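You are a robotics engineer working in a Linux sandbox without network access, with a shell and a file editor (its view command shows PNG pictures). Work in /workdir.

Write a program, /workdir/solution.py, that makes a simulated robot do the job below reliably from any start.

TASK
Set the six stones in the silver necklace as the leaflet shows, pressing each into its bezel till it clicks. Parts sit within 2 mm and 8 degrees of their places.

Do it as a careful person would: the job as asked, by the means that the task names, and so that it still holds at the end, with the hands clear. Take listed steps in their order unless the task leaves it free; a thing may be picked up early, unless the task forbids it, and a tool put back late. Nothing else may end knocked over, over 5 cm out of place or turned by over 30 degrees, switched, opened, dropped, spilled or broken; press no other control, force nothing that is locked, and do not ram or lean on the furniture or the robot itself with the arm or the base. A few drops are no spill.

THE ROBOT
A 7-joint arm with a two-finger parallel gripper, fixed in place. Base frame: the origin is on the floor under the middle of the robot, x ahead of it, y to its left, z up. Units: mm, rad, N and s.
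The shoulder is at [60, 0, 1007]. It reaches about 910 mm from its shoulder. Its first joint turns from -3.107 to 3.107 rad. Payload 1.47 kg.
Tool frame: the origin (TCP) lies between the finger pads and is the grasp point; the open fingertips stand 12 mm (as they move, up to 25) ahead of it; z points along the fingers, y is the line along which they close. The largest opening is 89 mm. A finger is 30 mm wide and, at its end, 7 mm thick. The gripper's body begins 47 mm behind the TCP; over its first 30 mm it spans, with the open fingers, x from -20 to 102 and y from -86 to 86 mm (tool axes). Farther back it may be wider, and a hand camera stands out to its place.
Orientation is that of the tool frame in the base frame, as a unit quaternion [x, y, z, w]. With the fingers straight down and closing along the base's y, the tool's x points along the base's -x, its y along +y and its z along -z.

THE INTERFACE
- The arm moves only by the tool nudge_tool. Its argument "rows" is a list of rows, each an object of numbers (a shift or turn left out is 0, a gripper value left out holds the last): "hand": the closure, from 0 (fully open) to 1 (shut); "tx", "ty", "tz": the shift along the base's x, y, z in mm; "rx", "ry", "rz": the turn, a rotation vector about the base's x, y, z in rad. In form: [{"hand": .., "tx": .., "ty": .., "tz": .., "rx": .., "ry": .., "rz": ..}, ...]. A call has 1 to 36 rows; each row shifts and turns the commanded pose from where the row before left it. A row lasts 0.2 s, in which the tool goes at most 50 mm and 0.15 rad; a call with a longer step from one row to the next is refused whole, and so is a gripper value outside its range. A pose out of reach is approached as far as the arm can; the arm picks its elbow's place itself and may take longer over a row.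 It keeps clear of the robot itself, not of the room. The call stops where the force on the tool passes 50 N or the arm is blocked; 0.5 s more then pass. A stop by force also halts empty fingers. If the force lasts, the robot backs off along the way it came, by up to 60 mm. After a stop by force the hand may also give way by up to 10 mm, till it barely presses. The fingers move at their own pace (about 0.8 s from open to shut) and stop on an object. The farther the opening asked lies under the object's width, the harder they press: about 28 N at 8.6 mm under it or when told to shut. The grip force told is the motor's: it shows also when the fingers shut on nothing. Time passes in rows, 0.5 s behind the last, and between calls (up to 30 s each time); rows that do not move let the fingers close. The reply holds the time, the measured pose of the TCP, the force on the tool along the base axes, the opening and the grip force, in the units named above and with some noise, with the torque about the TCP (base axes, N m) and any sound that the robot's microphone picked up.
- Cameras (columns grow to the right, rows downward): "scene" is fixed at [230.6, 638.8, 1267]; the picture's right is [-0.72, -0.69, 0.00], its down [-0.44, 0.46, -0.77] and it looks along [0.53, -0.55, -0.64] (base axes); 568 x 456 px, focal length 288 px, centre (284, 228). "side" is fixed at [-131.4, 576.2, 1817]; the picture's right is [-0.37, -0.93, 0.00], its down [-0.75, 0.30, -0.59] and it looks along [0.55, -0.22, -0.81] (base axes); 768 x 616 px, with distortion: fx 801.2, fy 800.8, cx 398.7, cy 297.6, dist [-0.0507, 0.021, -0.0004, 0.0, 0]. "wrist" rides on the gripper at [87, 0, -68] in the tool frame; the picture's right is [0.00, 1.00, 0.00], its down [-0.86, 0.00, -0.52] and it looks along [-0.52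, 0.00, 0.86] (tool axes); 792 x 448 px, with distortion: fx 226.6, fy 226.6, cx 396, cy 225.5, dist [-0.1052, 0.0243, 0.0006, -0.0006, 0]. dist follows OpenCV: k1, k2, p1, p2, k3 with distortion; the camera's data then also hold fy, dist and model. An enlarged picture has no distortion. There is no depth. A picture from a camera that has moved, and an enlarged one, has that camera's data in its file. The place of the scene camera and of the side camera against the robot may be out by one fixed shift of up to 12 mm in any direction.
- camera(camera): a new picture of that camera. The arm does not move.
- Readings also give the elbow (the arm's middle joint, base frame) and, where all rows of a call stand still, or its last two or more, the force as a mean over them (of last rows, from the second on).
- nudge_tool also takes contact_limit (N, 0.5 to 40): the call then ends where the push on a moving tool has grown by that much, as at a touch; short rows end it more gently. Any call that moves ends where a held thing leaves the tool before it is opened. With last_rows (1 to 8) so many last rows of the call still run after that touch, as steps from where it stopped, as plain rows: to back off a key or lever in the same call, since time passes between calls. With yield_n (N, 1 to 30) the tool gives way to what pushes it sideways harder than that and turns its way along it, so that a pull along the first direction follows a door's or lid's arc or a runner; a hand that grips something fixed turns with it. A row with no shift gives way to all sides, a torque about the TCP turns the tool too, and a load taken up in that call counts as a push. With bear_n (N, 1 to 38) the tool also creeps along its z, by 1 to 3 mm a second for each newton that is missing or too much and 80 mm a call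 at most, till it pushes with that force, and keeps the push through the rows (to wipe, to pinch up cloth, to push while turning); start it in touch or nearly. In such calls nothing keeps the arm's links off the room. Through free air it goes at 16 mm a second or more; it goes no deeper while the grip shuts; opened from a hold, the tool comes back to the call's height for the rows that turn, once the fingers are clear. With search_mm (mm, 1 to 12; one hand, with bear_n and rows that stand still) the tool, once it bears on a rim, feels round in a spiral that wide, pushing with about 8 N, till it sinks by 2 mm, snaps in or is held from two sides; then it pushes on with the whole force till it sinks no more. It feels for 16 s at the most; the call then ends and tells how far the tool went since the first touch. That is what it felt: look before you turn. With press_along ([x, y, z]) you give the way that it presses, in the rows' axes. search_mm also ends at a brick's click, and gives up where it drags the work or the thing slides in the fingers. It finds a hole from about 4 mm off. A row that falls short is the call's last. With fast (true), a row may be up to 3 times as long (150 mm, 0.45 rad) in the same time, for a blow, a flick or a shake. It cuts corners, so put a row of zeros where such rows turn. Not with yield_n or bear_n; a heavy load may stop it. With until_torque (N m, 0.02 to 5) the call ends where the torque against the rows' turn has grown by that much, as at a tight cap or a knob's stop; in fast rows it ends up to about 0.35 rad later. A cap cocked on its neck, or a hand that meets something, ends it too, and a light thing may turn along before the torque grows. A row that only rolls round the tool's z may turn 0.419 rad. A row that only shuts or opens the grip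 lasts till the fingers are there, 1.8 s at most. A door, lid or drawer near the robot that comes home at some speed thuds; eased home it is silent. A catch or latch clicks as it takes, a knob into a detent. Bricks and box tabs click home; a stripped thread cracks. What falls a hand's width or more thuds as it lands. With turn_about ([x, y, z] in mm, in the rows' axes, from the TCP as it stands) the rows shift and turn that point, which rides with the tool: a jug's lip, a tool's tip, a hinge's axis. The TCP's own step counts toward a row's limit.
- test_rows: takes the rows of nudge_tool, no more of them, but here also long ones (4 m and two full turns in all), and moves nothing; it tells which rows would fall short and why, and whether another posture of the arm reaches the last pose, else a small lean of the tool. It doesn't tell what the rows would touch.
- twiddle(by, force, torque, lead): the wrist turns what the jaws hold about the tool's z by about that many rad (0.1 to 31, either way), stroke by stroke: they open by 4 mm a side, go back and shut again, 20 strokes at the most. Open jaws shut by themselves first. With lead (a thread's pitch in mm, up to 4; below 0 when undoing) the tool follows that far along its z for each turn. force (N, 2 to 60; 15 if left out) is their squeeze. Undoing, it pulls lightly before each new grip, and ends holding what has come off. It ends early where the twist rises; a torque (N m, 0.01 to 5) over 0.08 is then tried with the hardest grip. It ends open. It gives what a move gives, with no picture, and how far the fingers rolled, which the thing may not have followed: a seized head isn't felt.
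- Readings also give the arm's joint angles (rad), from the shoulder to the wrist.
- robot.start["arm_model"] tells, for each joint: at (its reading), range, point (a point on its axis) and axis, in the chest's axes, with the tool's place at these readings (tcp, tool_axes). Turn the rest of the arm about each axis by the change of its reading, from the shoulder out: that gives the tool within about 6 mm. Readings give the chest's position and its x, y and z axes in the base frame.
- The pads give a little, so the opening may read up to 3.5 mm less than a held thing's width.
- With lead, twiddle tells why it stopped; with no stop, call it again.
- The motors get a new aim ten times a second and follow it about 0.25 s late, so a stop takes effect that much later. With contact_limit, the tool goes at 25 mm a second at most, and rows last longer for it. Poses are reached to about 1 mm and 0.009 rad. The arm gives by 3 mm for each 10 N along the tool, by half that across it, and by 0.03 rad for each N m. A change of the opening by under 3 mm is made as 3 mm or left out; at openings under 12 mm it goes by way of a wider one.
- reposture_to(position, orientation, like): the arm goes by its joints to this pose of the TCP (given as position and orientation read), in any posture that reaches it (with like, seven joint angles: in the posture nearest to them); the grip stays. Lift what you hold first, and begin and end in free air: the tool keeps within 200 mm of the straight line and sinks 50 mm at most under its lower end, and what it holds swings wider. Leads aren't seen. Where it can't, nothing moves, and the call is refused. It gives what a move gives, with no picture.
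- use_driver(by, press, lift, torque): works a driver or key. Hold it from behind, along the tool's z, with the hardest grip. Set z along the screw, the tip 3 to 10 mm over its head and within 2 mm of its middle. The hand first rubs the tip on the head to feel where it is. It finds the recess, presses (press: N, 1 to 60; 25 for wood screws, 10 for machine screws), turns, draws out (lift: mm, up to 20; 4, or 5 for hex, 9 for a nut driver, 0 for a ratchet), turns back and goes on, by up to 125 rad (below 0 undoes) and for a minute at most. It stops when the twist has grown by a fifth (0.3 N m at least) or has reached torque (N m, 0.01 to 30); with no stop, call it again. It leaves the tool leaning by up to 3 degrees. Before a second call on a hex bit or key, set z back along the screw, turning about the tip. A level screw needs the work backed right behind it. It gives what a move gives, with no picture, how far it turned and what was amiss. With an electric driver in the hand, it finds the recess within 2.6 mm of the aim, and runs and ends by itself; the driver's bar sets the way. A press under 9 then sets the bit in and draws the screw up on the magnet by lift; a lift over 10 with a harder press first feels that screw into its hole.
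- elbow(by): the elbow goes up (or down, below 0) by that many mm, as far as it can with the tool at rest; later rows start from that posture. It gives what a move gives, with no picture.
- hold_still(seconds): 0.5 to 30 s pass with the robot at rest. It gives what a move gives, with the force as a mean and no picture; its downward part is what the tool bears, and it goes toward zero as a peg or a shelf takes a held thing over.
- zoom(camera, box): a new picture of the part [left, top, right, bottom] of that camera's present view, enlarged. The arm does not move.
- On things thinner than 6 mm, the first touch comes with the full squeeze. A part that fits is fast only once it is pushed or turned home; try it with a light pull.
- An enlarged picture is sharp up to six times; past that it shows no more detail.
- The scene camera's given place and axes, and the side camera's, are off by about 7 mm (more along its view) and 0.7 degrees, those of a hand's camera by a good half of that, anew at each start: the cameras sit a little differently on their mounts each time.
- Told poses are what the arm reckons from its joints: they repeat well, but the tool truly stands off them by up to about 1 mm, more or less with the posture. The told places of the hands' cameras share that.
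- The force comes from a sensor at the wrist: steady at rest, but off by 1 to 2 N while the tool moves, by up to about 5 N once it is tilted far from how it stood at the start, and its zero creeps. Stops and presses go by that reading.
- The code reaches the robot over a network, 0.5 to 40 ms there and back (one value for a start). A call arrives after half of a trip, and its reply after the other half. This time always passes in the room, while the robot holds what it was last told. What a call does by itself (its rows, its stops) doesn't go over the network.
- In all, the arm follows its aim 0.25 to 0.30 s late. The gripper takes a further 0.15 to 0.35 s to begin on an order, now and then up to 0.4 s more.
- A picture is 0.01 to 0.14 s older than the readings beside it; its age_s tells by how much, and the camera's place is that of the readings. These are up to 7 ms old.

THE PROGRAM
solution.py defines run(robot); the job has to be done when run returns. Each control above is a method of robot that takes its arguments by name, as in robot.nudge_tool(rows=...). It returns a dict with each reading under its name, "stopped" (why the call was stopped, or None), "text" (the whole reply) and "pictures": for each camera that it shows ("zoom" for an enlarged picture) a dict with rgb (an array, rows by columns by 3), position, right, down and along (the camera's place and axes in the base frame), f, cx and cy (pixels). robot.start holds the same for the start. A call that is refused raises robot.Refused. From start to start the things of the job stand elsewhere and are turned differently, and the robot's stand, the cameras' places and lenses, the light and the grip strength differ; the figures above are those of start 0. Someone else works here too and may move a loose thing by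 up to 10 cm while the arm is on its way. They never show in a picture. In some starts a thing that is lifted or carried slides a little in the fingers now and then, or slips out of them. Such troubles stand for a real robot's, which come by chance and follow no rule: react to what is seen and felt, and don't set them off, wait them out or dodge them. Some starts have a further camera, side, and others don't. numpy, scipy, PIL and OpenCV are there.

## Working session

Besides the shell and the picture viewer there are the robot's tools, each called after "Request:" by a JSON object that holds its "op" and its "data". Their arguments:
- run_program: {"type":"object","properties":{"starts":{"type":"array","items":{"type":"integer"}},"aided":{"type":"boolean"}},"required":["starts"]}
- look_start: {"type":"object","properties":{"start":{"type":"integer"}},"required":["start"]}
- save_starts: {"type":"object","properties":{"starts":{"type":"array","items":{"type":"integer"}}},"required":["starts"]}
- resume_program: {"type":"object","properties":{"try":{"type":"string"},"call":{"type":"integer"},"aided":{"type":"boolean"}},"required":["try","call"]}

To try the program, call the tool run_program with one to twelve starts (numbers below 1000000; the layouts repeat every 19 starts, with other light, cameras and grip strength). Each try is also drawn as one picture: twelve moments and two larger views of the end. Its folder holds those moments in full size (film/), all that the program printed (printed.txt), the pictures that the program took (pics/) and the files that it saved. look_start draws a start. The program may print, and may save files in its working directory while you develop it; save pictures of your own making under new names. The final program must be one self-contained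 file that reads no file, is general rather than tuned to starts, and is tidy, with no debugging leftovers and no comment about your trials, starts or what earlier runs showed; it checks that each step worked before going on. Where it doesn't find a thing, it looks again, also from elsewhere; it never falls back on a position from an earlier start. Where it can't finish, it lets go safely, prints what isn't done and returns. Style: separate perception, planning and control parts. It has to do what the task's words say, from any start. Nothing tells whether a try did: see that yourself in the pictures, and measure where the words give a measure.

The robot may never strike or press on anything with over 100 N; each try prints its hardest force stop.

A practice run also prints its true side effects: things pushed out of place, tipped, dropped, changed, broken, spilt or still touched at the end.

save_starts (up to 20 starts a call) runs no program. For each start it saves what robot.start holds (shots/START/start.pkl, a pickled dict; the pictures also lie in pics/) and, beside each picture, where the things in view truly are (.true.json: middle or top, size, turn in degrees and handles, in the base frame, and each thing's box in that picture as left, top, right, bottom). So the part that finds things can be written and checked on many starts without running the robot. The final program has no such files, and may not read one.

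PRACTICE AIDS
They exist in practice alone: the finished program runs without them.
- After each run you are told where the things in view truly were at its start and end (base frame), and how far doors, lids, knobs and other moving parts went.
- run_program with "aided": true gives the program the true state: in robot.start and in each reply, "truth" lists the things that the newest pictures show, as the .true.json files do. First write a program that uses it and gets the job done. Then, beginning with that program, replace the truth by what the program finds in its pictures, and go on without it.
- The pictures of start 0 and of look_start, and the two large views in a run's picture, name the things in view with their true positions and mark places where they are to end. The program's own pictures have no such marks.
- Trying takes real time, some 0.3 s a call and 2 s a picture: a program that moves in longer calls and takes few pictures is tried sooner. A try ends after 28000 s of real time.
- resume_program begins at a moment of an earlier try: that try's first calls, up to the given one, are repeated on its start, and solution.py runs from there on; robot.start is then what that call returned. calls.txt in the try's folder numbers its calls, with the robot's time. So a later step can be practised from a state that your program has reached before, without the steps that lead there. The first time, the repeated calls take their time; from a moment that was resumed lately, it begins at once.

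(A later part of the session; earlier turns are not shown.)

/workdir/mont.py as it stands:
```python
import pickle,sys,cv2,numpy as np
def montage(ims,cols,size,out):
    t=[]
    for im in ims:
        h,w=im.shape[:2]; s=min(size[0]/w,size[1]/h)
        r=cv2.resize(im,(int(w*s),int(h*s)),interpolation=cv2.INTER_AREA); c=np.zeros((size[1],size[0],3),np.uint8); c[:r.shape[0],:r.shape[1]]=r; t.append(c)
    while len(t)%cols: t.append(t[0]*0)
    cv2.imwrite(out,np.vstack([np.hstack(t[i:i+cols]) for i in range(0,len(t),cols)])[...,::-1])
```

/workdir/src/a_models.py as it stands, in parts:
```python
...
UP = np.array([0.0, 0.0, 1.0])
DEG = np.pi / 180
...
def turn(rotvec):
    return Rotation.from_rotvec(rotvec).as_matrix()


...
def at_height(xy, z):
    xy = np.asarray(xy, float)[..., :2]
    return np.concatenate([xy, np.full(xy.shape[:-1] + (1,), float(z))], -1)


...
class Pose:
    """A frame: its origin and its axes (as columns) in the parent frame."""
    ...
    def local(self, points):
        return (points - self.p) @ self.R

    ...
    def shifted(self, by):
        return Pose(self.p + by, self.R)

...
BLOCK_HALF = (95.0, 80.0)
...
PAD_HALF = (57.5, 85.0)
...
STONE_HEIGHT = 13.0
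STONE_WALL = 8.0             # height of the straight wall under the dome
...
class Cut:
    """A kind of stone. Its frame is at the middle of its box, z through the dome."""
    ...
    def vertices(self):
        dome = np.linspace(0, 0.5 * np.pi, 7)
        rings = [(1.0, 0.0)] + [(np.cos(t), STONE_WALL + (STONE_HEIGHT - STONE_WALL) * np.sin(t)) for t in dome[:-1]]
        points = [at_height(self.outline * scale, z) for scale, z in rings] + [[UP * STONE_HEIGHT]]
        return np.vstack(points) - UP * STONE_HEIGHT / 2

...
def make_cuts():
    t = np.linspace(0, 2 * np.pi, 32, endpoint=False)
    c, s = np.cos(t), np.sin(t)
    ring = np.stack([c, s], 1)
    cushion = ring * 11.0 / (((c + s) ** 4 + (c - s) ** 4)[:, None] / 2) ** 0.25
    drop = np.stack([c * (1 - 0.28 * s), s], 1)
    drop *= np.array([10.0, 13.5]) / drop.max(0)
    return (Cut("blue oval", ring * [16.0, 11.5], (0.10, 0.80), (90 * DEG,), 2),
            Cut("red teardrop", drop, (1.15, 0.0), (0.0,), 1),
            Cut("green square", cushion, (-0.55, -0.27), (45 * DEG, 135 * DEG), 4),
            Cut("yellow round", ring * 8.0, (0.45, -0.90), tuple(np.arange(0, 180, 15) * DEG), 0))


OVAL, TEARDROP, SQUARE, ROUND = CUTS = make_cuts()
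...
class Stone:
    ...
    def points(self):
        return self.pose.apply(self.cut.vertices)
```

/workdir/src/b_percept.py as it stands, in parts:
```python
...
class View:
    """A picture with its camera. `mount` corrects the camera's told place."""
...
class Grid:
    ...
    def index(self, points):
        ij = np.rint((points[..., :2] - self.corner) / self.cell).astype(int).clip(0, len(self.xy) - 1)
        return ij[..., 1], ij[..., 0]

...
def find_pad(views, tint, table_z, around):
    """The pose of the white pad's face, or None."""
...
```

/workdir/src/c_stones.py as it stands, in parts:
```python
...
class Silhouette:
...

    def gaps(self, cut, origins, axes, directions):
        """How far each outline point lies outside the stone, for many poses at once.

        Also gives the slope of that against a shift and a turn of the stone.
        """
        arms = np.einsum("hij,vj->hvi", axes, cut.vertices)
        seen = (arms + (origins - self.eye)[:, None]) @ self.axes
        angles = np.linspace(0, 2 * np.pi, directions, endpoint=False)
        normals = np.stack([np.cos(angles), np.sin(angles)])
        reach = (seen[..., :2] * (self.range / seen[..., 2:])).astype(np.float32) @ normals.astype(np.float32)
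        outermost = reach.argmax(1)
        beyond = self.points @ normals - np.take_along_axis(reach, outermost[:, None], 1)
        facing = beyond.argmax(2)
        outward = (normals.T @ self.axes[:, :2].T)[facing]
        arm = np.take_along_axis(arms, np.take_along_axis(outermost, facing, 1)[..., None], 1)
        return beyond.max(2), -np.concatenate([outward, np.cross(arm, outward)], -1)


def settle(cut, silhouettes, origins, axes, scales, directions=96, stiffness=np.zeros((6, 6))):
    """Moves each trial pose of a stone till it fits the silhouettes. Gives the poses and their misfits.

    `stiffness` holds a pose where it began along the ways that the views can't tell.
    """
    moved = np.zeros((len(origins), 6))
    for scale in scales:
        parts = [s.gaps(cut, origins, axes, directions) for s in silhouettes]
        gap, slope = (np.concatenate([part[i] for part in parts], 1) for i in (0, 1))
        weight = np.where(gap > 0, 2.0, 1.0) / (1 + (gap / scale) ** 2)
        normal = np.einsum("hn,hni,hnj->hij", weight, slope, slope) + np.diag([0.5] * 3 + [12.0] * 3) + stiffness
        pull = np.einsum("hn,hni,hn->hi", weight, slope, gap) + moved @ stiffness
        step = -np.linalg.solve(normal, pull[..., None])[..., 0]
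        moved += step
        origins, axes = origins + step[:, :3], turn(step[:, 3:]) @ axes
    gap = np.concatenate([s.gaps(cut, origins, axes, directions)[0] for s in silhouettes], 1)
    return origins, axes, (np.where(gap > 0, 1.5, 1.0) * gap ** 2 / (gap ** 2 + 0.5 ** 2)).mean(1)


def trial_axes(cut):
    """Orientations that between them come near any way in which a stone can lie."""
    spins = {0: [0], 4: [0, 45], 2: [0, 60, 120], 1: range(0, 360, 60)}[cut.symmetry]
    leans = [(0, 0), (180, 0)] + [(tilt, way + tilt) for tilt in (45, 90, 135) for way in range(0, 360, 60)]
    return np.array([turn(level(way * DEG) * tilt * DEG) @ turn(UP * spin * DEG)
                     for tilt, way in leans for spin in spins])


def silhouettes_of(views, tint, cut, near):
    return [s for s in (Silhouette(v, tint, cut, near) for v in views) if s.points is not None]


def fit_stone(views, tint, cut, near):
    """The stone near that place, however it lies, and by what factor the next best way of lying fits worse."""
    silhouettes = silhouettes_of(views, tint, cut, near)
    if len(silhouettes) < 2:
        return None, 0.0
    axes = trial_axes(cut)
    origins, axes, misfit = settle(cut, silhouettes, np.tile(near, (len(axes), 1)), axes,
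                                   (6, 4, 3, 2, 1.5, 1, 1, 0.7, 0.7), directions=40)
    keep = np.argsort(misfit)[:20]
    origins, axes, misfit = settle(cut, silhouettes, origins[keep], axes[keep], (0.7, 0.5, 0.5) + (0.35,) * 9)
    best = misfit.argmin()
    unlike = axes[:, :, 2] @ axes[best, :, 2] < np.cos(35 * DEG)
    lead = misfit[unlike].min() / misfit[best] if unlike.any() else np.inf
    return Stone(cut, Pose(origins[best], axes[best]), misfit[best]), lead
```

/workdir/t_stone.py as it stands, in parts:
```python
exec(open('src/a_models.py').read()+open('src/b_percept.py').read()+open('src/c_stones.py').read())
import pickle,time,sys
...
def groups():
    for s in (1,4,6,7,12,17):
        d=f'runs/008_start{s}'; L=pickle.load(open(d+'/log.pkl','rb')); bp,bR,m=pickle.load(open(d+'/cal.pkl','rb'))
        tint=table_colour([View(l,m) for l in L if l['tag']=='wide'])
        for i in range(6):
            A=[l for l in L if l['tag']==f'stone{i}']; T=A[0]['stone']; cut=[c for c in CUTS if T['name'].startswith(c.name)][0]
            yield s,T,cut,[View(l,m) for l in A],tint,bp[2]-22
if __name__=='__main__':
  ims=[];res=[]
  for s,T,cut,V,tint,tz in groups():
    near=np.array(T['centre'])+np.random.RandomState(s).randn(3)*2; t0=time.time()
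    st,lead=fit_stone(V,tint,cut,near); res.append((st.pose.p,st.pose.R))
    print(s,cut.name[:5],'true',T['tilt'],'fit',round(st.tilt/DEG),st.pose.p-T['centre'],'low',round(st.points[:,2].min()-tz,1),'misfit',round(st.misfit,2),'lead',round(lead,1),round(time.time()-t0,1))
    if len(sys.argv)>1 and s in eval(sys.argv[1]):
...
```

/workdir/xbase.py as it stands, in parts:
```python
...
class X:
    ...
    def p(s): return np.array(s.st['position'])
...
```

View /workdir/v/m.png

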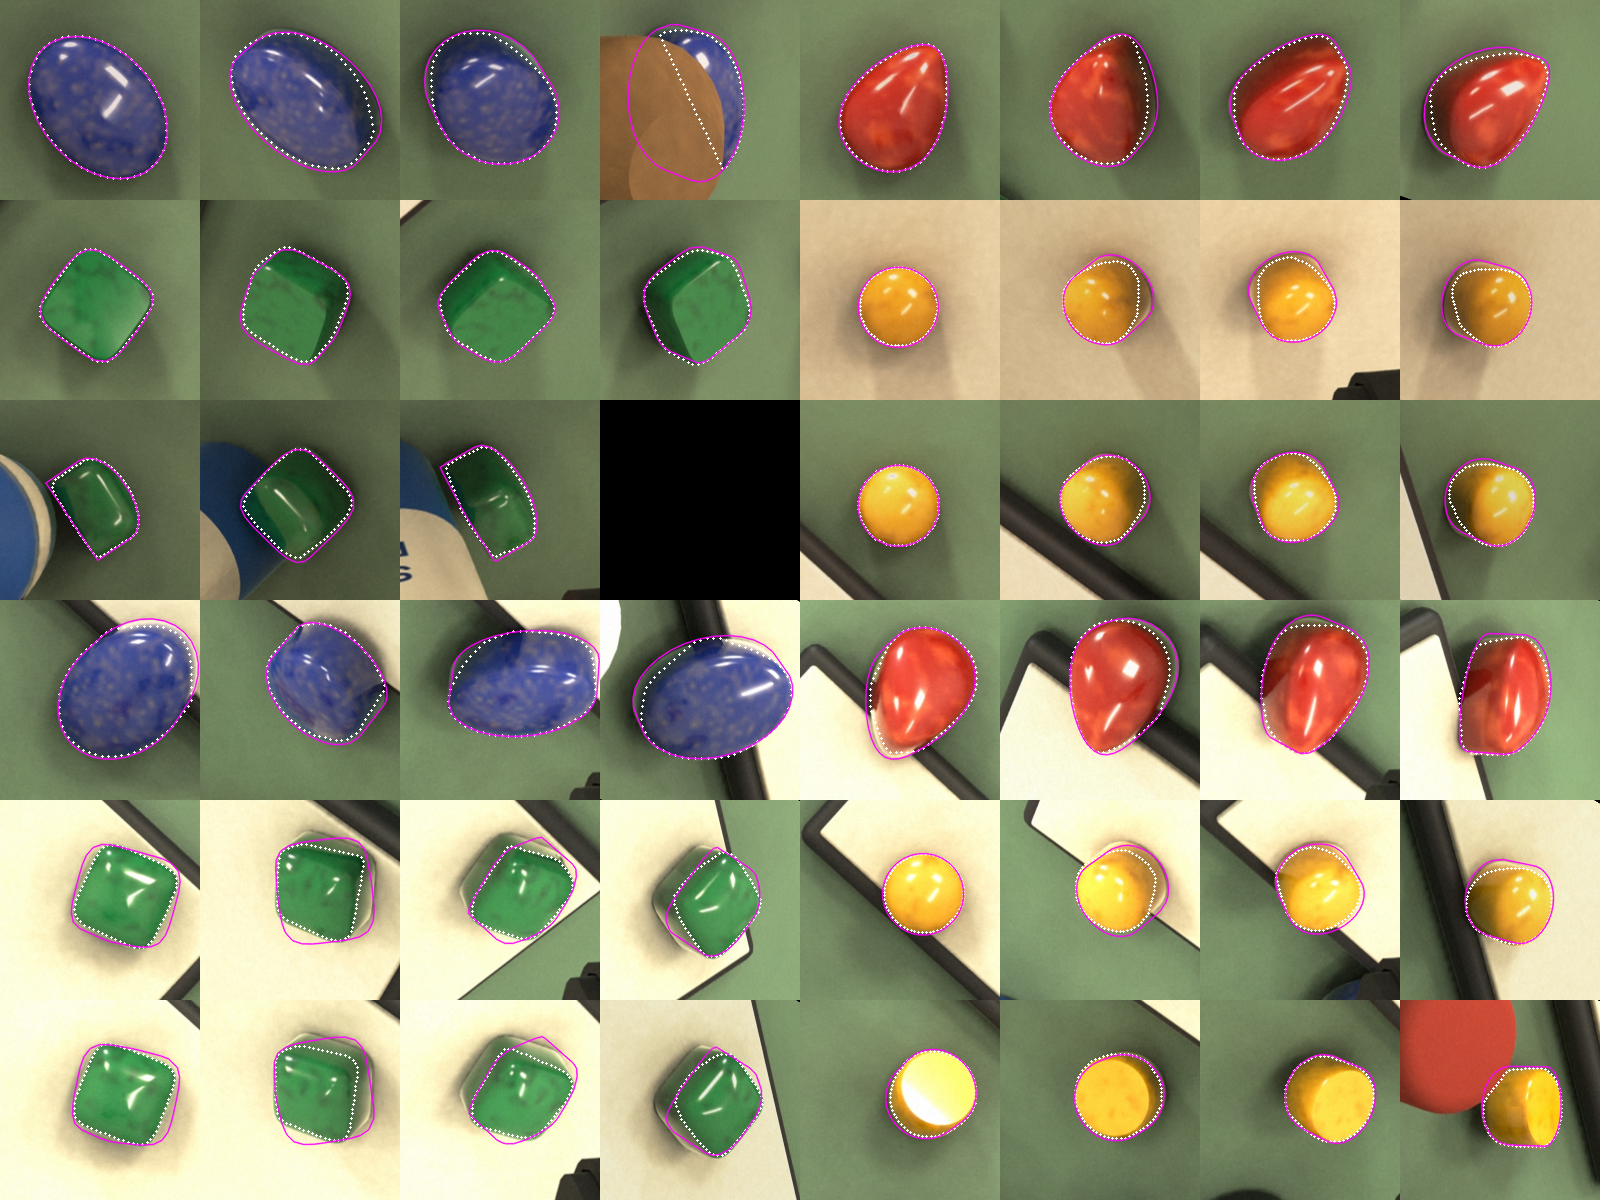

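```bash
cd /workdir; python3 - <<'E'
s=open('src/c_stones.py').read()
a=s.index('    def gaps(self'); b=s.index('def trial_axes')
s=s[:a]+'''    def gaps(self, cut, origins, axes, directions):
        """How far each outline point lies outside the stone, for many poses at once.

        Also gives the slope of that against a shift and a turn of the stone, and how far the point is to
        be trusted: a stone's lower parts are dark and mirror the table, so there the outline falls short.
        """
        arms = np.einsum("hij,vj->hvi", axes, cut.vertices)
        seen = (arms + (origins - self.eye)[:, None]) @ self.axes
        angles = np.linspace(0, 2 * np.pi, directions, endpoint=False)
        normals = np.stack([np.cos(angles), np.sin(angles)])
        reach = (seen[..., :2] * (self.range / seen[..., 2:])).astype(np.float32) @ normals.astype(np.float32)
        outermost = reach.argmax(1)
        beyond = self.points @ normals - np.take_along_axis(reach, outermost[:, None], 1)
        facing, gap = beyond.argmax(2), beyond.max(2)
        outward = (normals.T @ self.axes[:, :2].T)[facing]
        arm = np.take_along_axis(arms, np.take_along_axis(outermost, facing, 1)[..., None], 1)
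        trust = np.where(gap > 0, 1.5, np.interp(outward[..., 2], (-0.25, 0.0), (0.1, 1.0)))
        return gap, -np.concatenate([outward, np.cross(arm, outward)], -1), trust


@dataclass
class Ground:
    """What a stone can rest on: the table, and level slabs as (pose of the top, half sizes)."""
    table_z: float
    slabs: list

    def distances(self, points):
        """The distance of the points from the table and from each slab; below 0 inside."""
        found = [points[..., 2] - self.table_z]
        for top, half in self.slabs:
            v = top.local(points)
            out = np.concatenate([np.abs(v[..., :2]) - half, v[..., 2:]], -1)
            found.append(np.linalg.norm(np.maximum(out, 0), axis=-1) + np.minimum(out.max(-1), 0))
        return np.array(found)

    def height(self, xy):
        tops = [top.p[2] for top, half in self.slabs if (np.abs(top.local(at_height(xy, 0))[:2]) < half).all()]
        return max([self.table_z] + tops)

    def gaps(self, cut, origins, axes):
        """How far a stone in these poses floats over the ground, and the slope of that."""
        arms = np.einsum("hij,vj->hvi", axes, cut.vertices)
        distance = self.distances(arms + origins[:, None]).min(0)
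        near = np.exp(-(distance - distance.min(1, keepdims=True)) / 0.15)
        arm = np.einsum("hv,hvi->hi", near / near.sum(1, keepdims=True), arms)
        probes = self.distances((origins + arm)[:, None] + 0.5 * np.vstack([np.eye(3), -np.eye(3)])).min(0)
        outward = probes[:, :3] - probes[:, 3:]
        return distance.min(1), np.concatenate([outward, np.cross(arm, outward)], -1)


def settle(cut, silhouettes, origins, axes, scales, ground=None, stiffness=np.zeros((6, 6)), directions=96):
    """Moves each trial pose of a stone till it fits the silhouettes. Gives the poses and their misfits.

    With a ground the stone has to rest on it. `stiffness` holds a pose where it began.
    """
    def measure():
        parts = [s.gaps(cut, origins, axes, directions) for s in silhouettes]
        afloat = ground.gaps(cut, origins, axes) if ground else (np.zeros(len(axes)), np.zeros((len(axes), 6)))
        return [np.concatenate([part[i] for part in parts], 1) for i in range(3)] + list(afloat)

    moved = np.zeros((len(origins), 6))
    for scale in scales:
        gap, slope, trust, afloat, lift = measure()
        weight = trust / (1 + (gap / scale) ** 2)
        normal = (np.einsum("hn,hni,hnj->hij", weight, slope, slope) + 40 * lift[:, :, None] * lift[:, None]
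                  + np.diag([0.5] * 3 + [12.0] * 3) + stiffness)
        pull = np.einsum("hn,hni,hn->hi", weight, slope, gap) + 40 * lift * afloat[:, None] + moved @ stiffness
        step = -np.linalg.solve(normal, pull[..., None])[..., 0]
        moved += step
        origins, axes = origins + step[:, :3], turn(step[:, 3:]) @ axes
    gap, _, trust, afloat, _ = measure()
    return origins, axes, (trust * gap ** 2 / (gap ** 2 + 0.6 ** 2)).mean(1) + 0.08 * afloat ** 2


'''+s[b:]
s=s.replace("def fit_stone(views, tint, cut, near):","def fit_stone(views, tint, cut, near, ground):").replace("0.7, 0.7), directions=40)","0.7, 0.7), ground, directions=40)").replace("(0.35,) * 9)","(0.35,) * 9, ground)")
open('src/c_stones.py','w').write(s)
s=open('t_stone.py').read()
s=s.replace("""        for i in range(6):""","""        pad=find_pad([View(l,m) for l in L if l['tag']=='wide'],tint,bp[2]-22,bp); G=Ground(bp[2]-22+0.7,[(pad.shifted(UP*.7),PAD_HALF),(Pose(bp,bR),BLOCK_HALF)])
        for i in range(6):""").replace("tint,bp[2]-22\n","tint,G\n").replace("V,tint,tz in","V,tint,G in").replace("fit_stone(V,tint,cut,near)","fit_stone(V,tint,cut,near,G)").replace("min()-tz","min()-G.table_z")
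open('t_stone.py','w').write(s)
E
cat > t_shape.py <<'E'
import t_stone as T
from t_stone import *
data=[]
for s,t,cut,V,tint,G in groups():
    near=np.array(t['centre']); S=silhouettes_of(V,tint,cut,near); ax=trial_axes(cut)
    ok=np.abs(np.arccos(ax[:,2,2])/DEG-t['tilt'])<30; ax=ax[ok]
    o,a,m=settle(cut,S,np.tile(near,(len(ax),1)),ax,(4,2,1,1,.7,.5,.5,.35,.35,.35),G); m=m+(np.abs(np.arccos(a[:,2,2].clip(-1,1))/DEG-t['tilt'])>12); k=m.argmin()
    data.append((cut,S,o[k:k+1],a[k:k+1],G,t))
def total(cut,verts):
    c=Cut(cut.name,cut.outline,cut.colour,(),1); c.__dict__['vertices']=verts
    return np.mean([settle(c,S,o,a,(.5,.35,.35,.35),G)[2][0] for k,S,o,a,G,t in data if k is cut])
def verts(outline,wall,H,e=1.0):
    dome=np.linspace(0,.5*np.pi,7); rings=[(1,0)]+[(np.cos(t)**e,wall+(H-wall)*np.sin(t)**e) for t in dome[:-1]]
    return np.vstack([at_height(outline*s,z) for s,z in rings]+[[UP*H]])-UP*H/2
from scipy.optimize import minimize
t=np.linspace(0,2*np.pi,32,endpoint=False); c,s=np.cos(t),np.sin(t); ring=np.stack([c,s],1)
def drop(p):
    d=np.stack([c*(1-p[2]*s-p[3]*s*s),s],1); return d*p[:2]/d.max(0)
O={OVAL:(lambda p:ring*p[:2],[16,11.5]),ROUND:(lambda p:ring*p[0],[8]),SQUARE:(lambda p:ring*p[0]/((abs(c+s)**p[1]+abs(c-s)**p[1])[:,None]/2)**(1/p[1]),[11,4]),TEARDROP:(drop,[10,13.5,.28,0.05])}
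for cut,(f,p0) in O.items():
    x0=np.r_[8,13,1.,p0]; fn=lambda x:total(cut,verts(f(x[3:]),*x[:3]))
    r=minimize(fn,x0,method='Nelder-Mead',options=dict(maxfev=160,initial_simplex=np.vstack([x0,x0+np.diag(np.where(x0>2,0.5,0.1))])))
    print(cut.name,round(fn(x0),3),round(r.fun,3),r.x)
E
python3 t_shape.py
```

```text
blue oval 0.243 0.181 [ 7.91 12.64  1.18 15.92 11.44]
yellow round 0.177 0.171 [ 7.87 13.29  1.05  7.92]
green square 0.239 0.171 [ 8.43 12.86  1.21 10.95  5.37]
red teardrop 0.173 0.155 [ 8.03 12.76  1.11  9.88 13.52  0.33  0.  ]
```

```bash
cd /workdir; python3 - <<'E'
s=open('src/a_models.py').read()
s=s.replace("cushion = ring * 11.0 / (((c + s) ** 4 + (c - s) ** 4)[:, None] / 2) ** 0.25","cushion = ring * 11.0 / ((np.abs(c + s) ** 5 + np.abs(c - s) ** 5)[:, None] / 2) ** 0.2").replace("0.28 * s","0.33 * s")
s=s.replace("""        dome = np.linspace(0, 0.5 * np.pi, 7)
        rings = [(1.0, 0.0)] + [(np.cos(t), STONE_WALL + (STONE_HEIGHT - STONE_WALL) * np.sin(t)) for t in dome[:-1]]
""","""        dome, rise = np.linspace(0, 0.5 * np.pi, 6, endpoint=False), STONE_HEIGHT - STONE_WALL
        rings = [(1.0, 0.0)] + [(np.cos(t) ** 1.15, STONE_WALL + rise * np.sin(t) ** 1.15) for t in dome]
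""")
open('src/a_models.py','w').write(s)
E
python3 t_stone.py "(4,12)"
```

```text
1 blue  true 30 fit 31 [-0.91  1.02  0.76] low 0.4 misfit 0.18 lead 3.2 0.4
1 red t true 180 fit 177 [-0.35  1.18  0.51] low 0.0 misfit 0.07 lead 1.8 0.6
1 green true 0 fit 4 [-0.08  1.36  1.2 ] low 0.0 misfit 0.1 lead 3.6 0.4
1 yello true 0 fit 5 [-0.08  1.41  1.21] low 0.0 misfit 0.14 lead 3.7 0.3
1 green true 0 fit 7 [-0.53  1.22  1.77] low 0.0 misfit 0.14 lead 4.0 0.4
1 yello true 180 fit 176 [0.22 1.56 0.52] low 0.0 misfit 0.11 lead 2.6 0.3
4 blue  true 33 fit 31 [ 0.85  0.55 -0.19] low 0.0 misfit 0.17 lead 1.8 0.5
4 red t true 39 fit 37 [ 0.4   1.08 -0.3 ] low -0.1 misfit 0.16 lead 3.5 0.7
4 green true 0 fit 3 [0.52 1.06 0.06] low 10.0 misfit 0.24 lead 1.5 0.4
4 yello true 0 fit 3 [0.44 1.1  0.07] low 10.0 misfit 0.16 lead 3.8 0.3
4 green true 0 fit 1 [ 0.53  0.98 -0.19] low 10.0 misfit 0.25 lead 1.6 0.4
4 yello true 0 fit 6 [0.33 1.23 0.4 ] low 0.0 misfit 0.15 lead 3.6 0.3
6 blue  true 0 fit 3 [-0.06  0.04 -0.14] low -0.0 misfit 0.18 lead inf 0.5
6 red t true 0 fit 3 [-0.22  0.62 -0.11] low -0.0 misfit 0.11 lead inf 0.8
6 green true 180 fit 178 [-0.71  0.12 -0.81] low -0.1 misfit 0.16 lead 1.5 0.4
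6 yello true 0 fit 3 [-0.03  0.23 -0.29] low 10.0 misfit 0.17 lead 2.7 0.3
6 green true 90 fit 90 [-0.47  1.26 -1.16] low -0.1 misfit 0.14 lead 2.4 0.3
6 yello true 0 fit 5 [-0.26  0.26  0.08] low 0.0 misfit 0.12 lead 4.4 0.3
7 blue  true 0 fit 3 [0.16 1.9  1.48] low 10.1 misfit 0.12 lead inf 0.5
7 red t true 29 fit 31 [-0.08  1.66  1.21] low 0.5 misfit 0.18 lead 2.3 0.8
7 green true 0 fit 3 [0.07 2.5  1.27] low 10.1 misfit 0.18 lead 2.2 0.4
7 yello true 122 fit 119 [0.57 2.63 0.09] low 0.1 misfit 0.09 lead 2.3 0.2
7 green true 180 fit 180 [0.55 2.34 0.57] low 0.0 misfit 0.1 lead 3.0 0.4
7 yello true 0 fit 6 [0.17 2.4  1.48] low 0.1 misfit 0.11 lead 3.8 0.2
12 blue  true 42 fit 41 [0.45 0.07 0.1 ] low -0.1 misfit 0.26 lead inf 0.5
12 red t true 180 fit 179 [-0.64  0.68  0.04] low -0.0 misfit 0.21 lead 1.4 0.8
12 green true 180 fit 176 [-0.04  0.34 -0.04] low -0.1 misfit 0.2 lead 1.5 0.4
12 yello true 0 fit 6 [-0.44  0.76  0.88] low 0.0 misfit 0.19 lead 3.0 0.3
12 green true 0 fit 1 [-0.46  0.82  0.38] low 10.1 misfit 0.2 lead 2.5 0.4
12 yello true 0 fit 4 [0.26 0.89 0.66] low 10.0 misfit 0.26 lead 1.7 0.3
17 blue  true 26 fit 27 [-0.    0.98  0.55] low 0.2 misfit 0.24 lead inf 0.5
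17 red t true 28 fit 27 [-0.77  0.39 -0.22] low 0.5 misfit 0.18 lead 2.6 0.7
17 green true 0 fit 2 [0.33 1.24 0.18] low 10.0 misfit 0.19 lead 1.9 0.4
17 yello true 0 fit 5 [-0.17  0.95  0.53] low 10.0 misfit 0.24 lead 2.1 0.2
17 green true 0 fit 4 [0.18 1.07 0.62] low 10.0 misfit 0.22 lead 1.6 0.3
17 yello true 157 fit 162 [ 0.97  2.06 -0.91] low 0.1 misfit 0.18 lead 1.7 0.3
```

View /workdir/v/m.png

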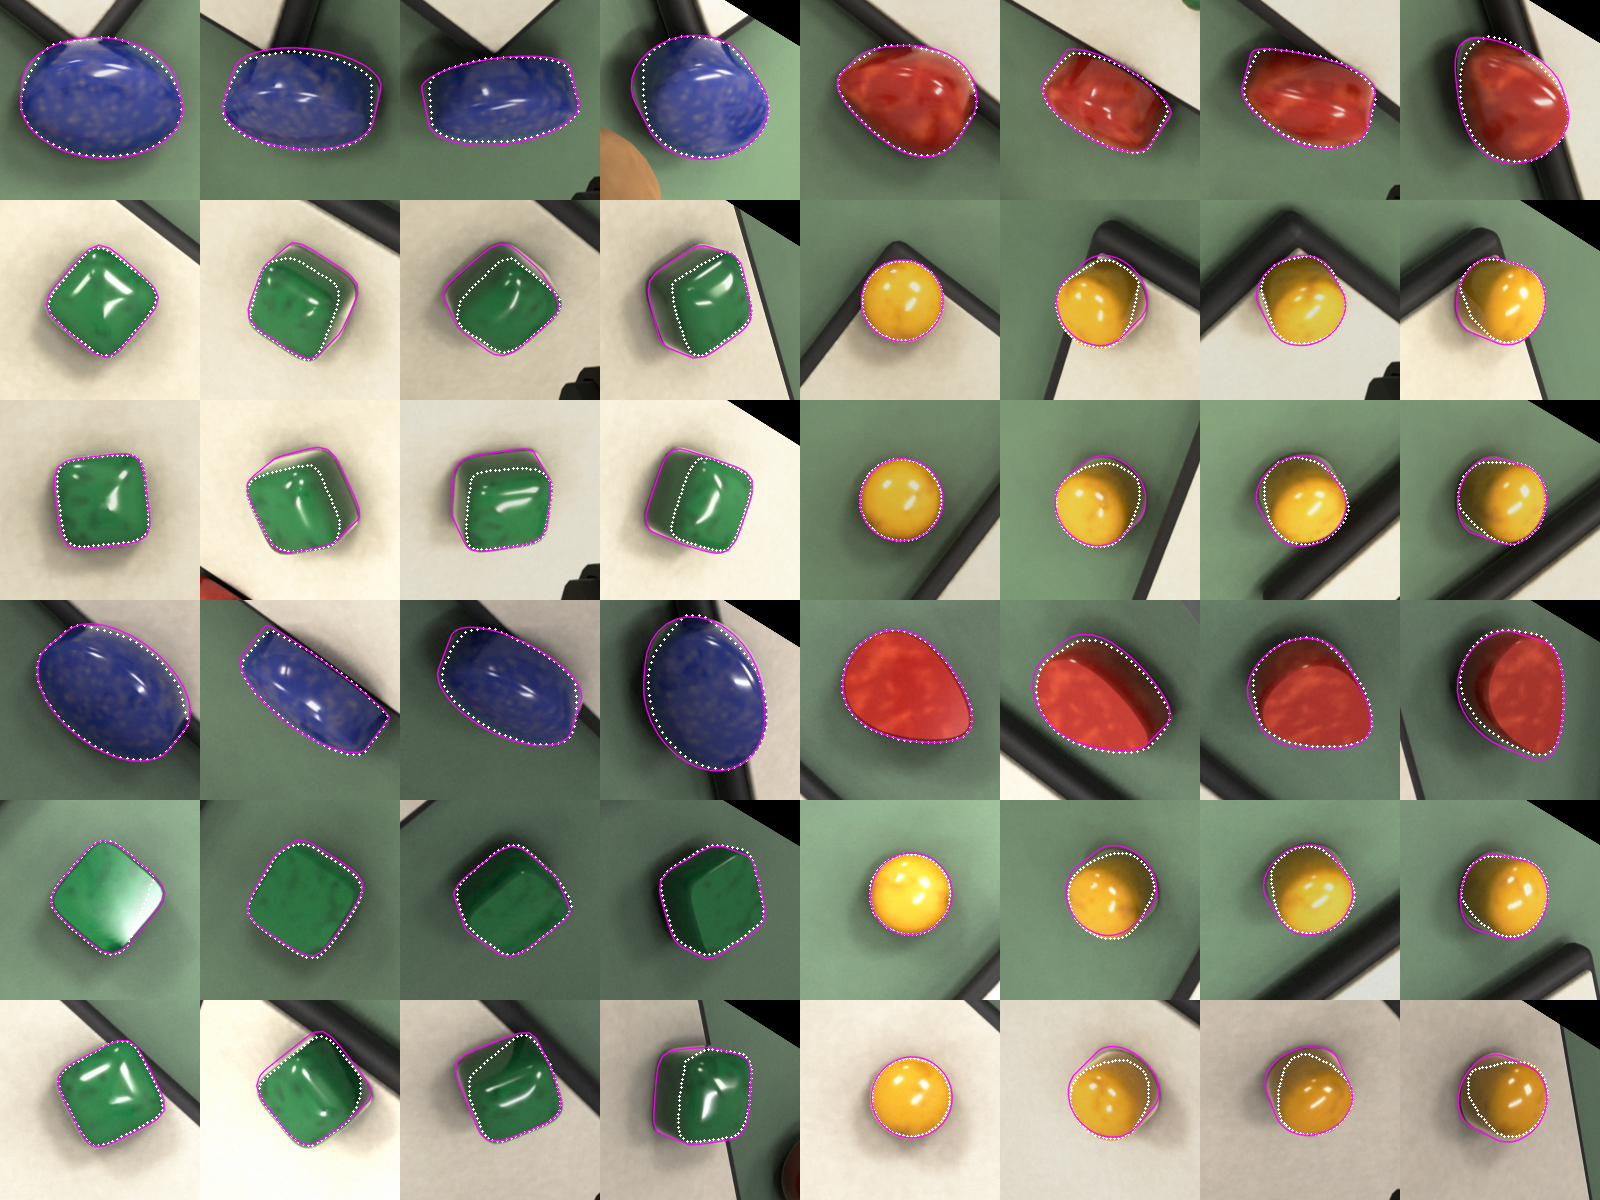

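```bash
cd /workdir; ls; ls src runs; cat src/a_models.py
```

```text
col.py
e1.py
e2.py
e3.py
e4.py
fitmat.py
fitneck.py
fitplate.py
fits.pkl
geo.py
gv.py
mont.py
p15.npy
pics
runs
shots
solution.py
src
start0
t_cal.py
t_shape.py
t_stone.py
tab.py
v
xbase.py
runs:
002_start1
003_start0
004_start15
005_start15
006_start15
007_start14
008_start1
008_start12
008_start17
008_start4
008_start6
008_start7

src:
a_models.py
b_percept.py
c_stones.py
"""Sets six stones into the bezels of a necklace, in the leaflet's order.

The file has five parts: the shapes of the things, perception, planning,
control, and the job that ties them together. Units are mm, rad, N and s.
"""
from dataclasses import dataclass, field
from functools import cached_property

import cv2
import numpy as np
from scipy import ndimage
from scipy.optimize import least_squares
from scipy.spatial.transform import Rotation

UP = np.array([0.0, 0.0, 1.0])
DEG = np.pi / 180


def unit(v):
    return v / np.linalg.norm(v, axis=-1, keepdims=True)


def wrap(angle):
    return (angle + np.pi) % (2 * np.pi) - np.pi


def heading(v):
    return np.arctan2(v[1], v[0])


def level(angle):
    """The level unit vector with that heading."""
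    return np.array([np.cos(angle), np.sin(angle), 0.0])


def turn(rotvec):
    return Rotation.from_rotvec(rotvec).as_matrix()


def rotvec_of(matrix):
    return Rotation.from_matrix(matrix).as_rotvec()


def angle_between(a, b):
    return np.arccos(np.clip(unit(a) @ unit(b), -1.0, 1.0))


def at_height(xy, z):
    xy = np.asarray(xy, float)[..., :2]
    return np.concatenate([xy, np.full(xy.shape[:-1] + (1,), float(z))], -1)


@dataclass
class Pose:
    """A frame: its origin and its axes (as columns) in the parent frame."""
    p: np.ndarray
    R: np.ndarray

    def apply(self, points):
        return points @ self.R.T + self.p

    def local(self, points):
        return (points - self.p) @ self.R

    def inverse(self):
        return Pose(-self.p @ self.R, self.R.T)

    def shifted(self, by):
        return Pose(self.p + by, self.R)

    def __matmul__(self, other):
        return Pose(self.apply(other.p), self.R @ other.R)


def flat_pose(x, y, z, yaw):
    return Pose(np.array([x, y, z], float), turn(UP * yaw))


# ======================================================================
# Shapes of the things
# ======================================================================

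MAT_HALF = (87.0, 73.0)      # the maroon mat; its middle is the block's origin
MAT_CORNER = 14.5
MAT_HEIGHT = 22.0            # over the table
BLOCK_HALF = (95.0, 80.0)
PLATE_TOP = 2.0              # over the mat; the stones' backs rest on it
RIM_TOP = 6.0                # over the mat
PAD_HALF = (57.5, 85.0)
PAD_FACE_HALF = (54.5, 82.0)
PAD_HEIGHT = 10.0
STONE_HEIGHT = 13.0
STONE_WALL = 8.0             # height of the straight wall under the dome


def rounded_rectangle(half, corner, count=24):
    """Points round a rectangle, and their outward normals."""
    a, b = half[0] - corner, half[1] - corner
    points, normals = [], []
    for t in np.linspace(-0.95, 0.95, count):
        for s in (1, -1):
            points += [(t * a, s * half[1]), (s * half[0], t * b)]
            normals += [(0, s), (s, 0)]
    return np.array(points), np.array(normals, float)


def collar(angle, side):
    """A point of the collar plate; side is 1 at its outer and -1 at its inner edge."""
    radius = 85.0 + side * (17.87 - 12.6 * angle ** 2 + 2.3 * angle ** 4)
    return np.stack([radius * np.sin(angle), 69.15 - radius * np.cos(angle)], -1)


def plate_edge():
    """Points on the edge of the silver plate, and their outward normals."""
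    points, normals = [], []
    angles = np.linspace(-0.97, 0.97, 56)
    for side in (1, -1):
        use = angles[(np.abs(np.abs(angles) - 0.83) > 0.09) & ((np.abs(angles) > 0.06) | (side < 0))]
        along = unit(collar(use + 1e-3, side) - collar(use, side))
        points.append(collar(use, side))
        normals.append(side * along[:, ::-1] * [1, -1])
    for end in (1.002, -1.002):
        points.append(collar(np.full(5, end), np.linspace(-0.8, 0.8, 5)))
        normals.append(np.tile(np.sign(end) * np.array([np.cos(end), np.sin(end)]), (5, 1)))
    return np.vstack(points), np.vstack(normals)


@dataclass(eq=False)
class Cut:
    """A kind of stone. Its frame is at the middle of its box, z through the dome."""
    name: str
    outline: np.ndarray      # the flat back, anticlockwise
    colour: tuple            # log(R/G), log(B/G) against the table's colour
    grip_angles: tuple       # directions across which its walls are parallel
    symmetry: int            # look-alike turns about z; 0 for a round stone

    @cached_property
    def vertices(self):
        dome, rise = np.linspace(0, 0.5 * np.pi, 6, endpoint=False), STONE_HEIGHT - STONE_WALL
        rings = [(1.0, 0.0)] + [(np.cos(t) ** 1.15, STONE_WALL + rise * np.sin(t) ** 1.15) for t in dome]
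        points = [at_height(self.outline * scale, z) for scale, z in rings] + [[UP * STONE_HEIGHT]]
        return np.vstack(points) - UP * STONE_HEIGHT / 2

    @cached_property
    def radius(self):
        return np.linalg.norm(self.outline, axis=1).max()

    def width(self, angle):
        return np.ptp(self.outline @ level(angle)[:2])


def make_cuts():
    t = np.linspace(0, 2 * np.pi, 32, endpoint=False)
    c, s = np.cos(t), np.sin(t)
    ring = np.stack([c, s], 1)
    cushion = ring * 11.0 / ((np.abs(c + s) ** 5 + np.abs(c - s) ** 5)[:, None] / 2) ** 0.2
    drop = np.stack([c * (1 - 0.33 * s), s], 1)
    drop *= np.array([10.0, 13.5]) / drop.max(0)
    return (Cut("blue oval", ring * [16.0, 11.5], (0.10, 0.80), (90 * DEG,), 2),
            Cut("red teardrop", drop, (1.15, 0.0), (0.0,), 1),
            Cut("green square", cushion, (-0.55, -0.27), (45 * DEG, 135 * DEG), 4),
            Cut("yellow round", ring * 8.0, (0.45, -0.90), tuple(np.arange(0, 180, 15) * DEG), 0))


OVAL, TEARDROP, SQUARE, ROUND = CUTS = make_cuts()


@dataclass(eq=False)
class Bezel:
    name: str
    cut: Cut
    place: tuple             # in the block's frame

    def seat(self, block):
        """Where the stone's frame is once it is home."""
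        return block @ flat_pose(*self.place, PLATE_TOP + STONE_HEIGHT / 2, 0.0)


# In the order of the leaflet's steps.
BEZELS = (Bezel("middle", OVAL, (0.0, -15.9)),
          Bezel("pendant", TEARDROP, (0.0, -53.3)),
          Bezel("inner left", SQUARE, (-37.1, -7.3)),
          Bezel("inner right", SQUARE, (37.1, -7.3)),
          Bezel("outer left", ROUND, (-62.55, 11.4)),
          Bezel("outer right", ROUND, (62.55, 11.4)))


@dataclass(eq=False)
class Stone:
    cut: Cut
    pose: Pose
    misfit: float = 0.0      # how badly its outline matched the pictures

    @property
    def tilt(self):
        return angle_between(self.pose.R[:, 2], UP)

    @property
    def points(self):
        return self.pose.apply(self.cut.vertices)
```

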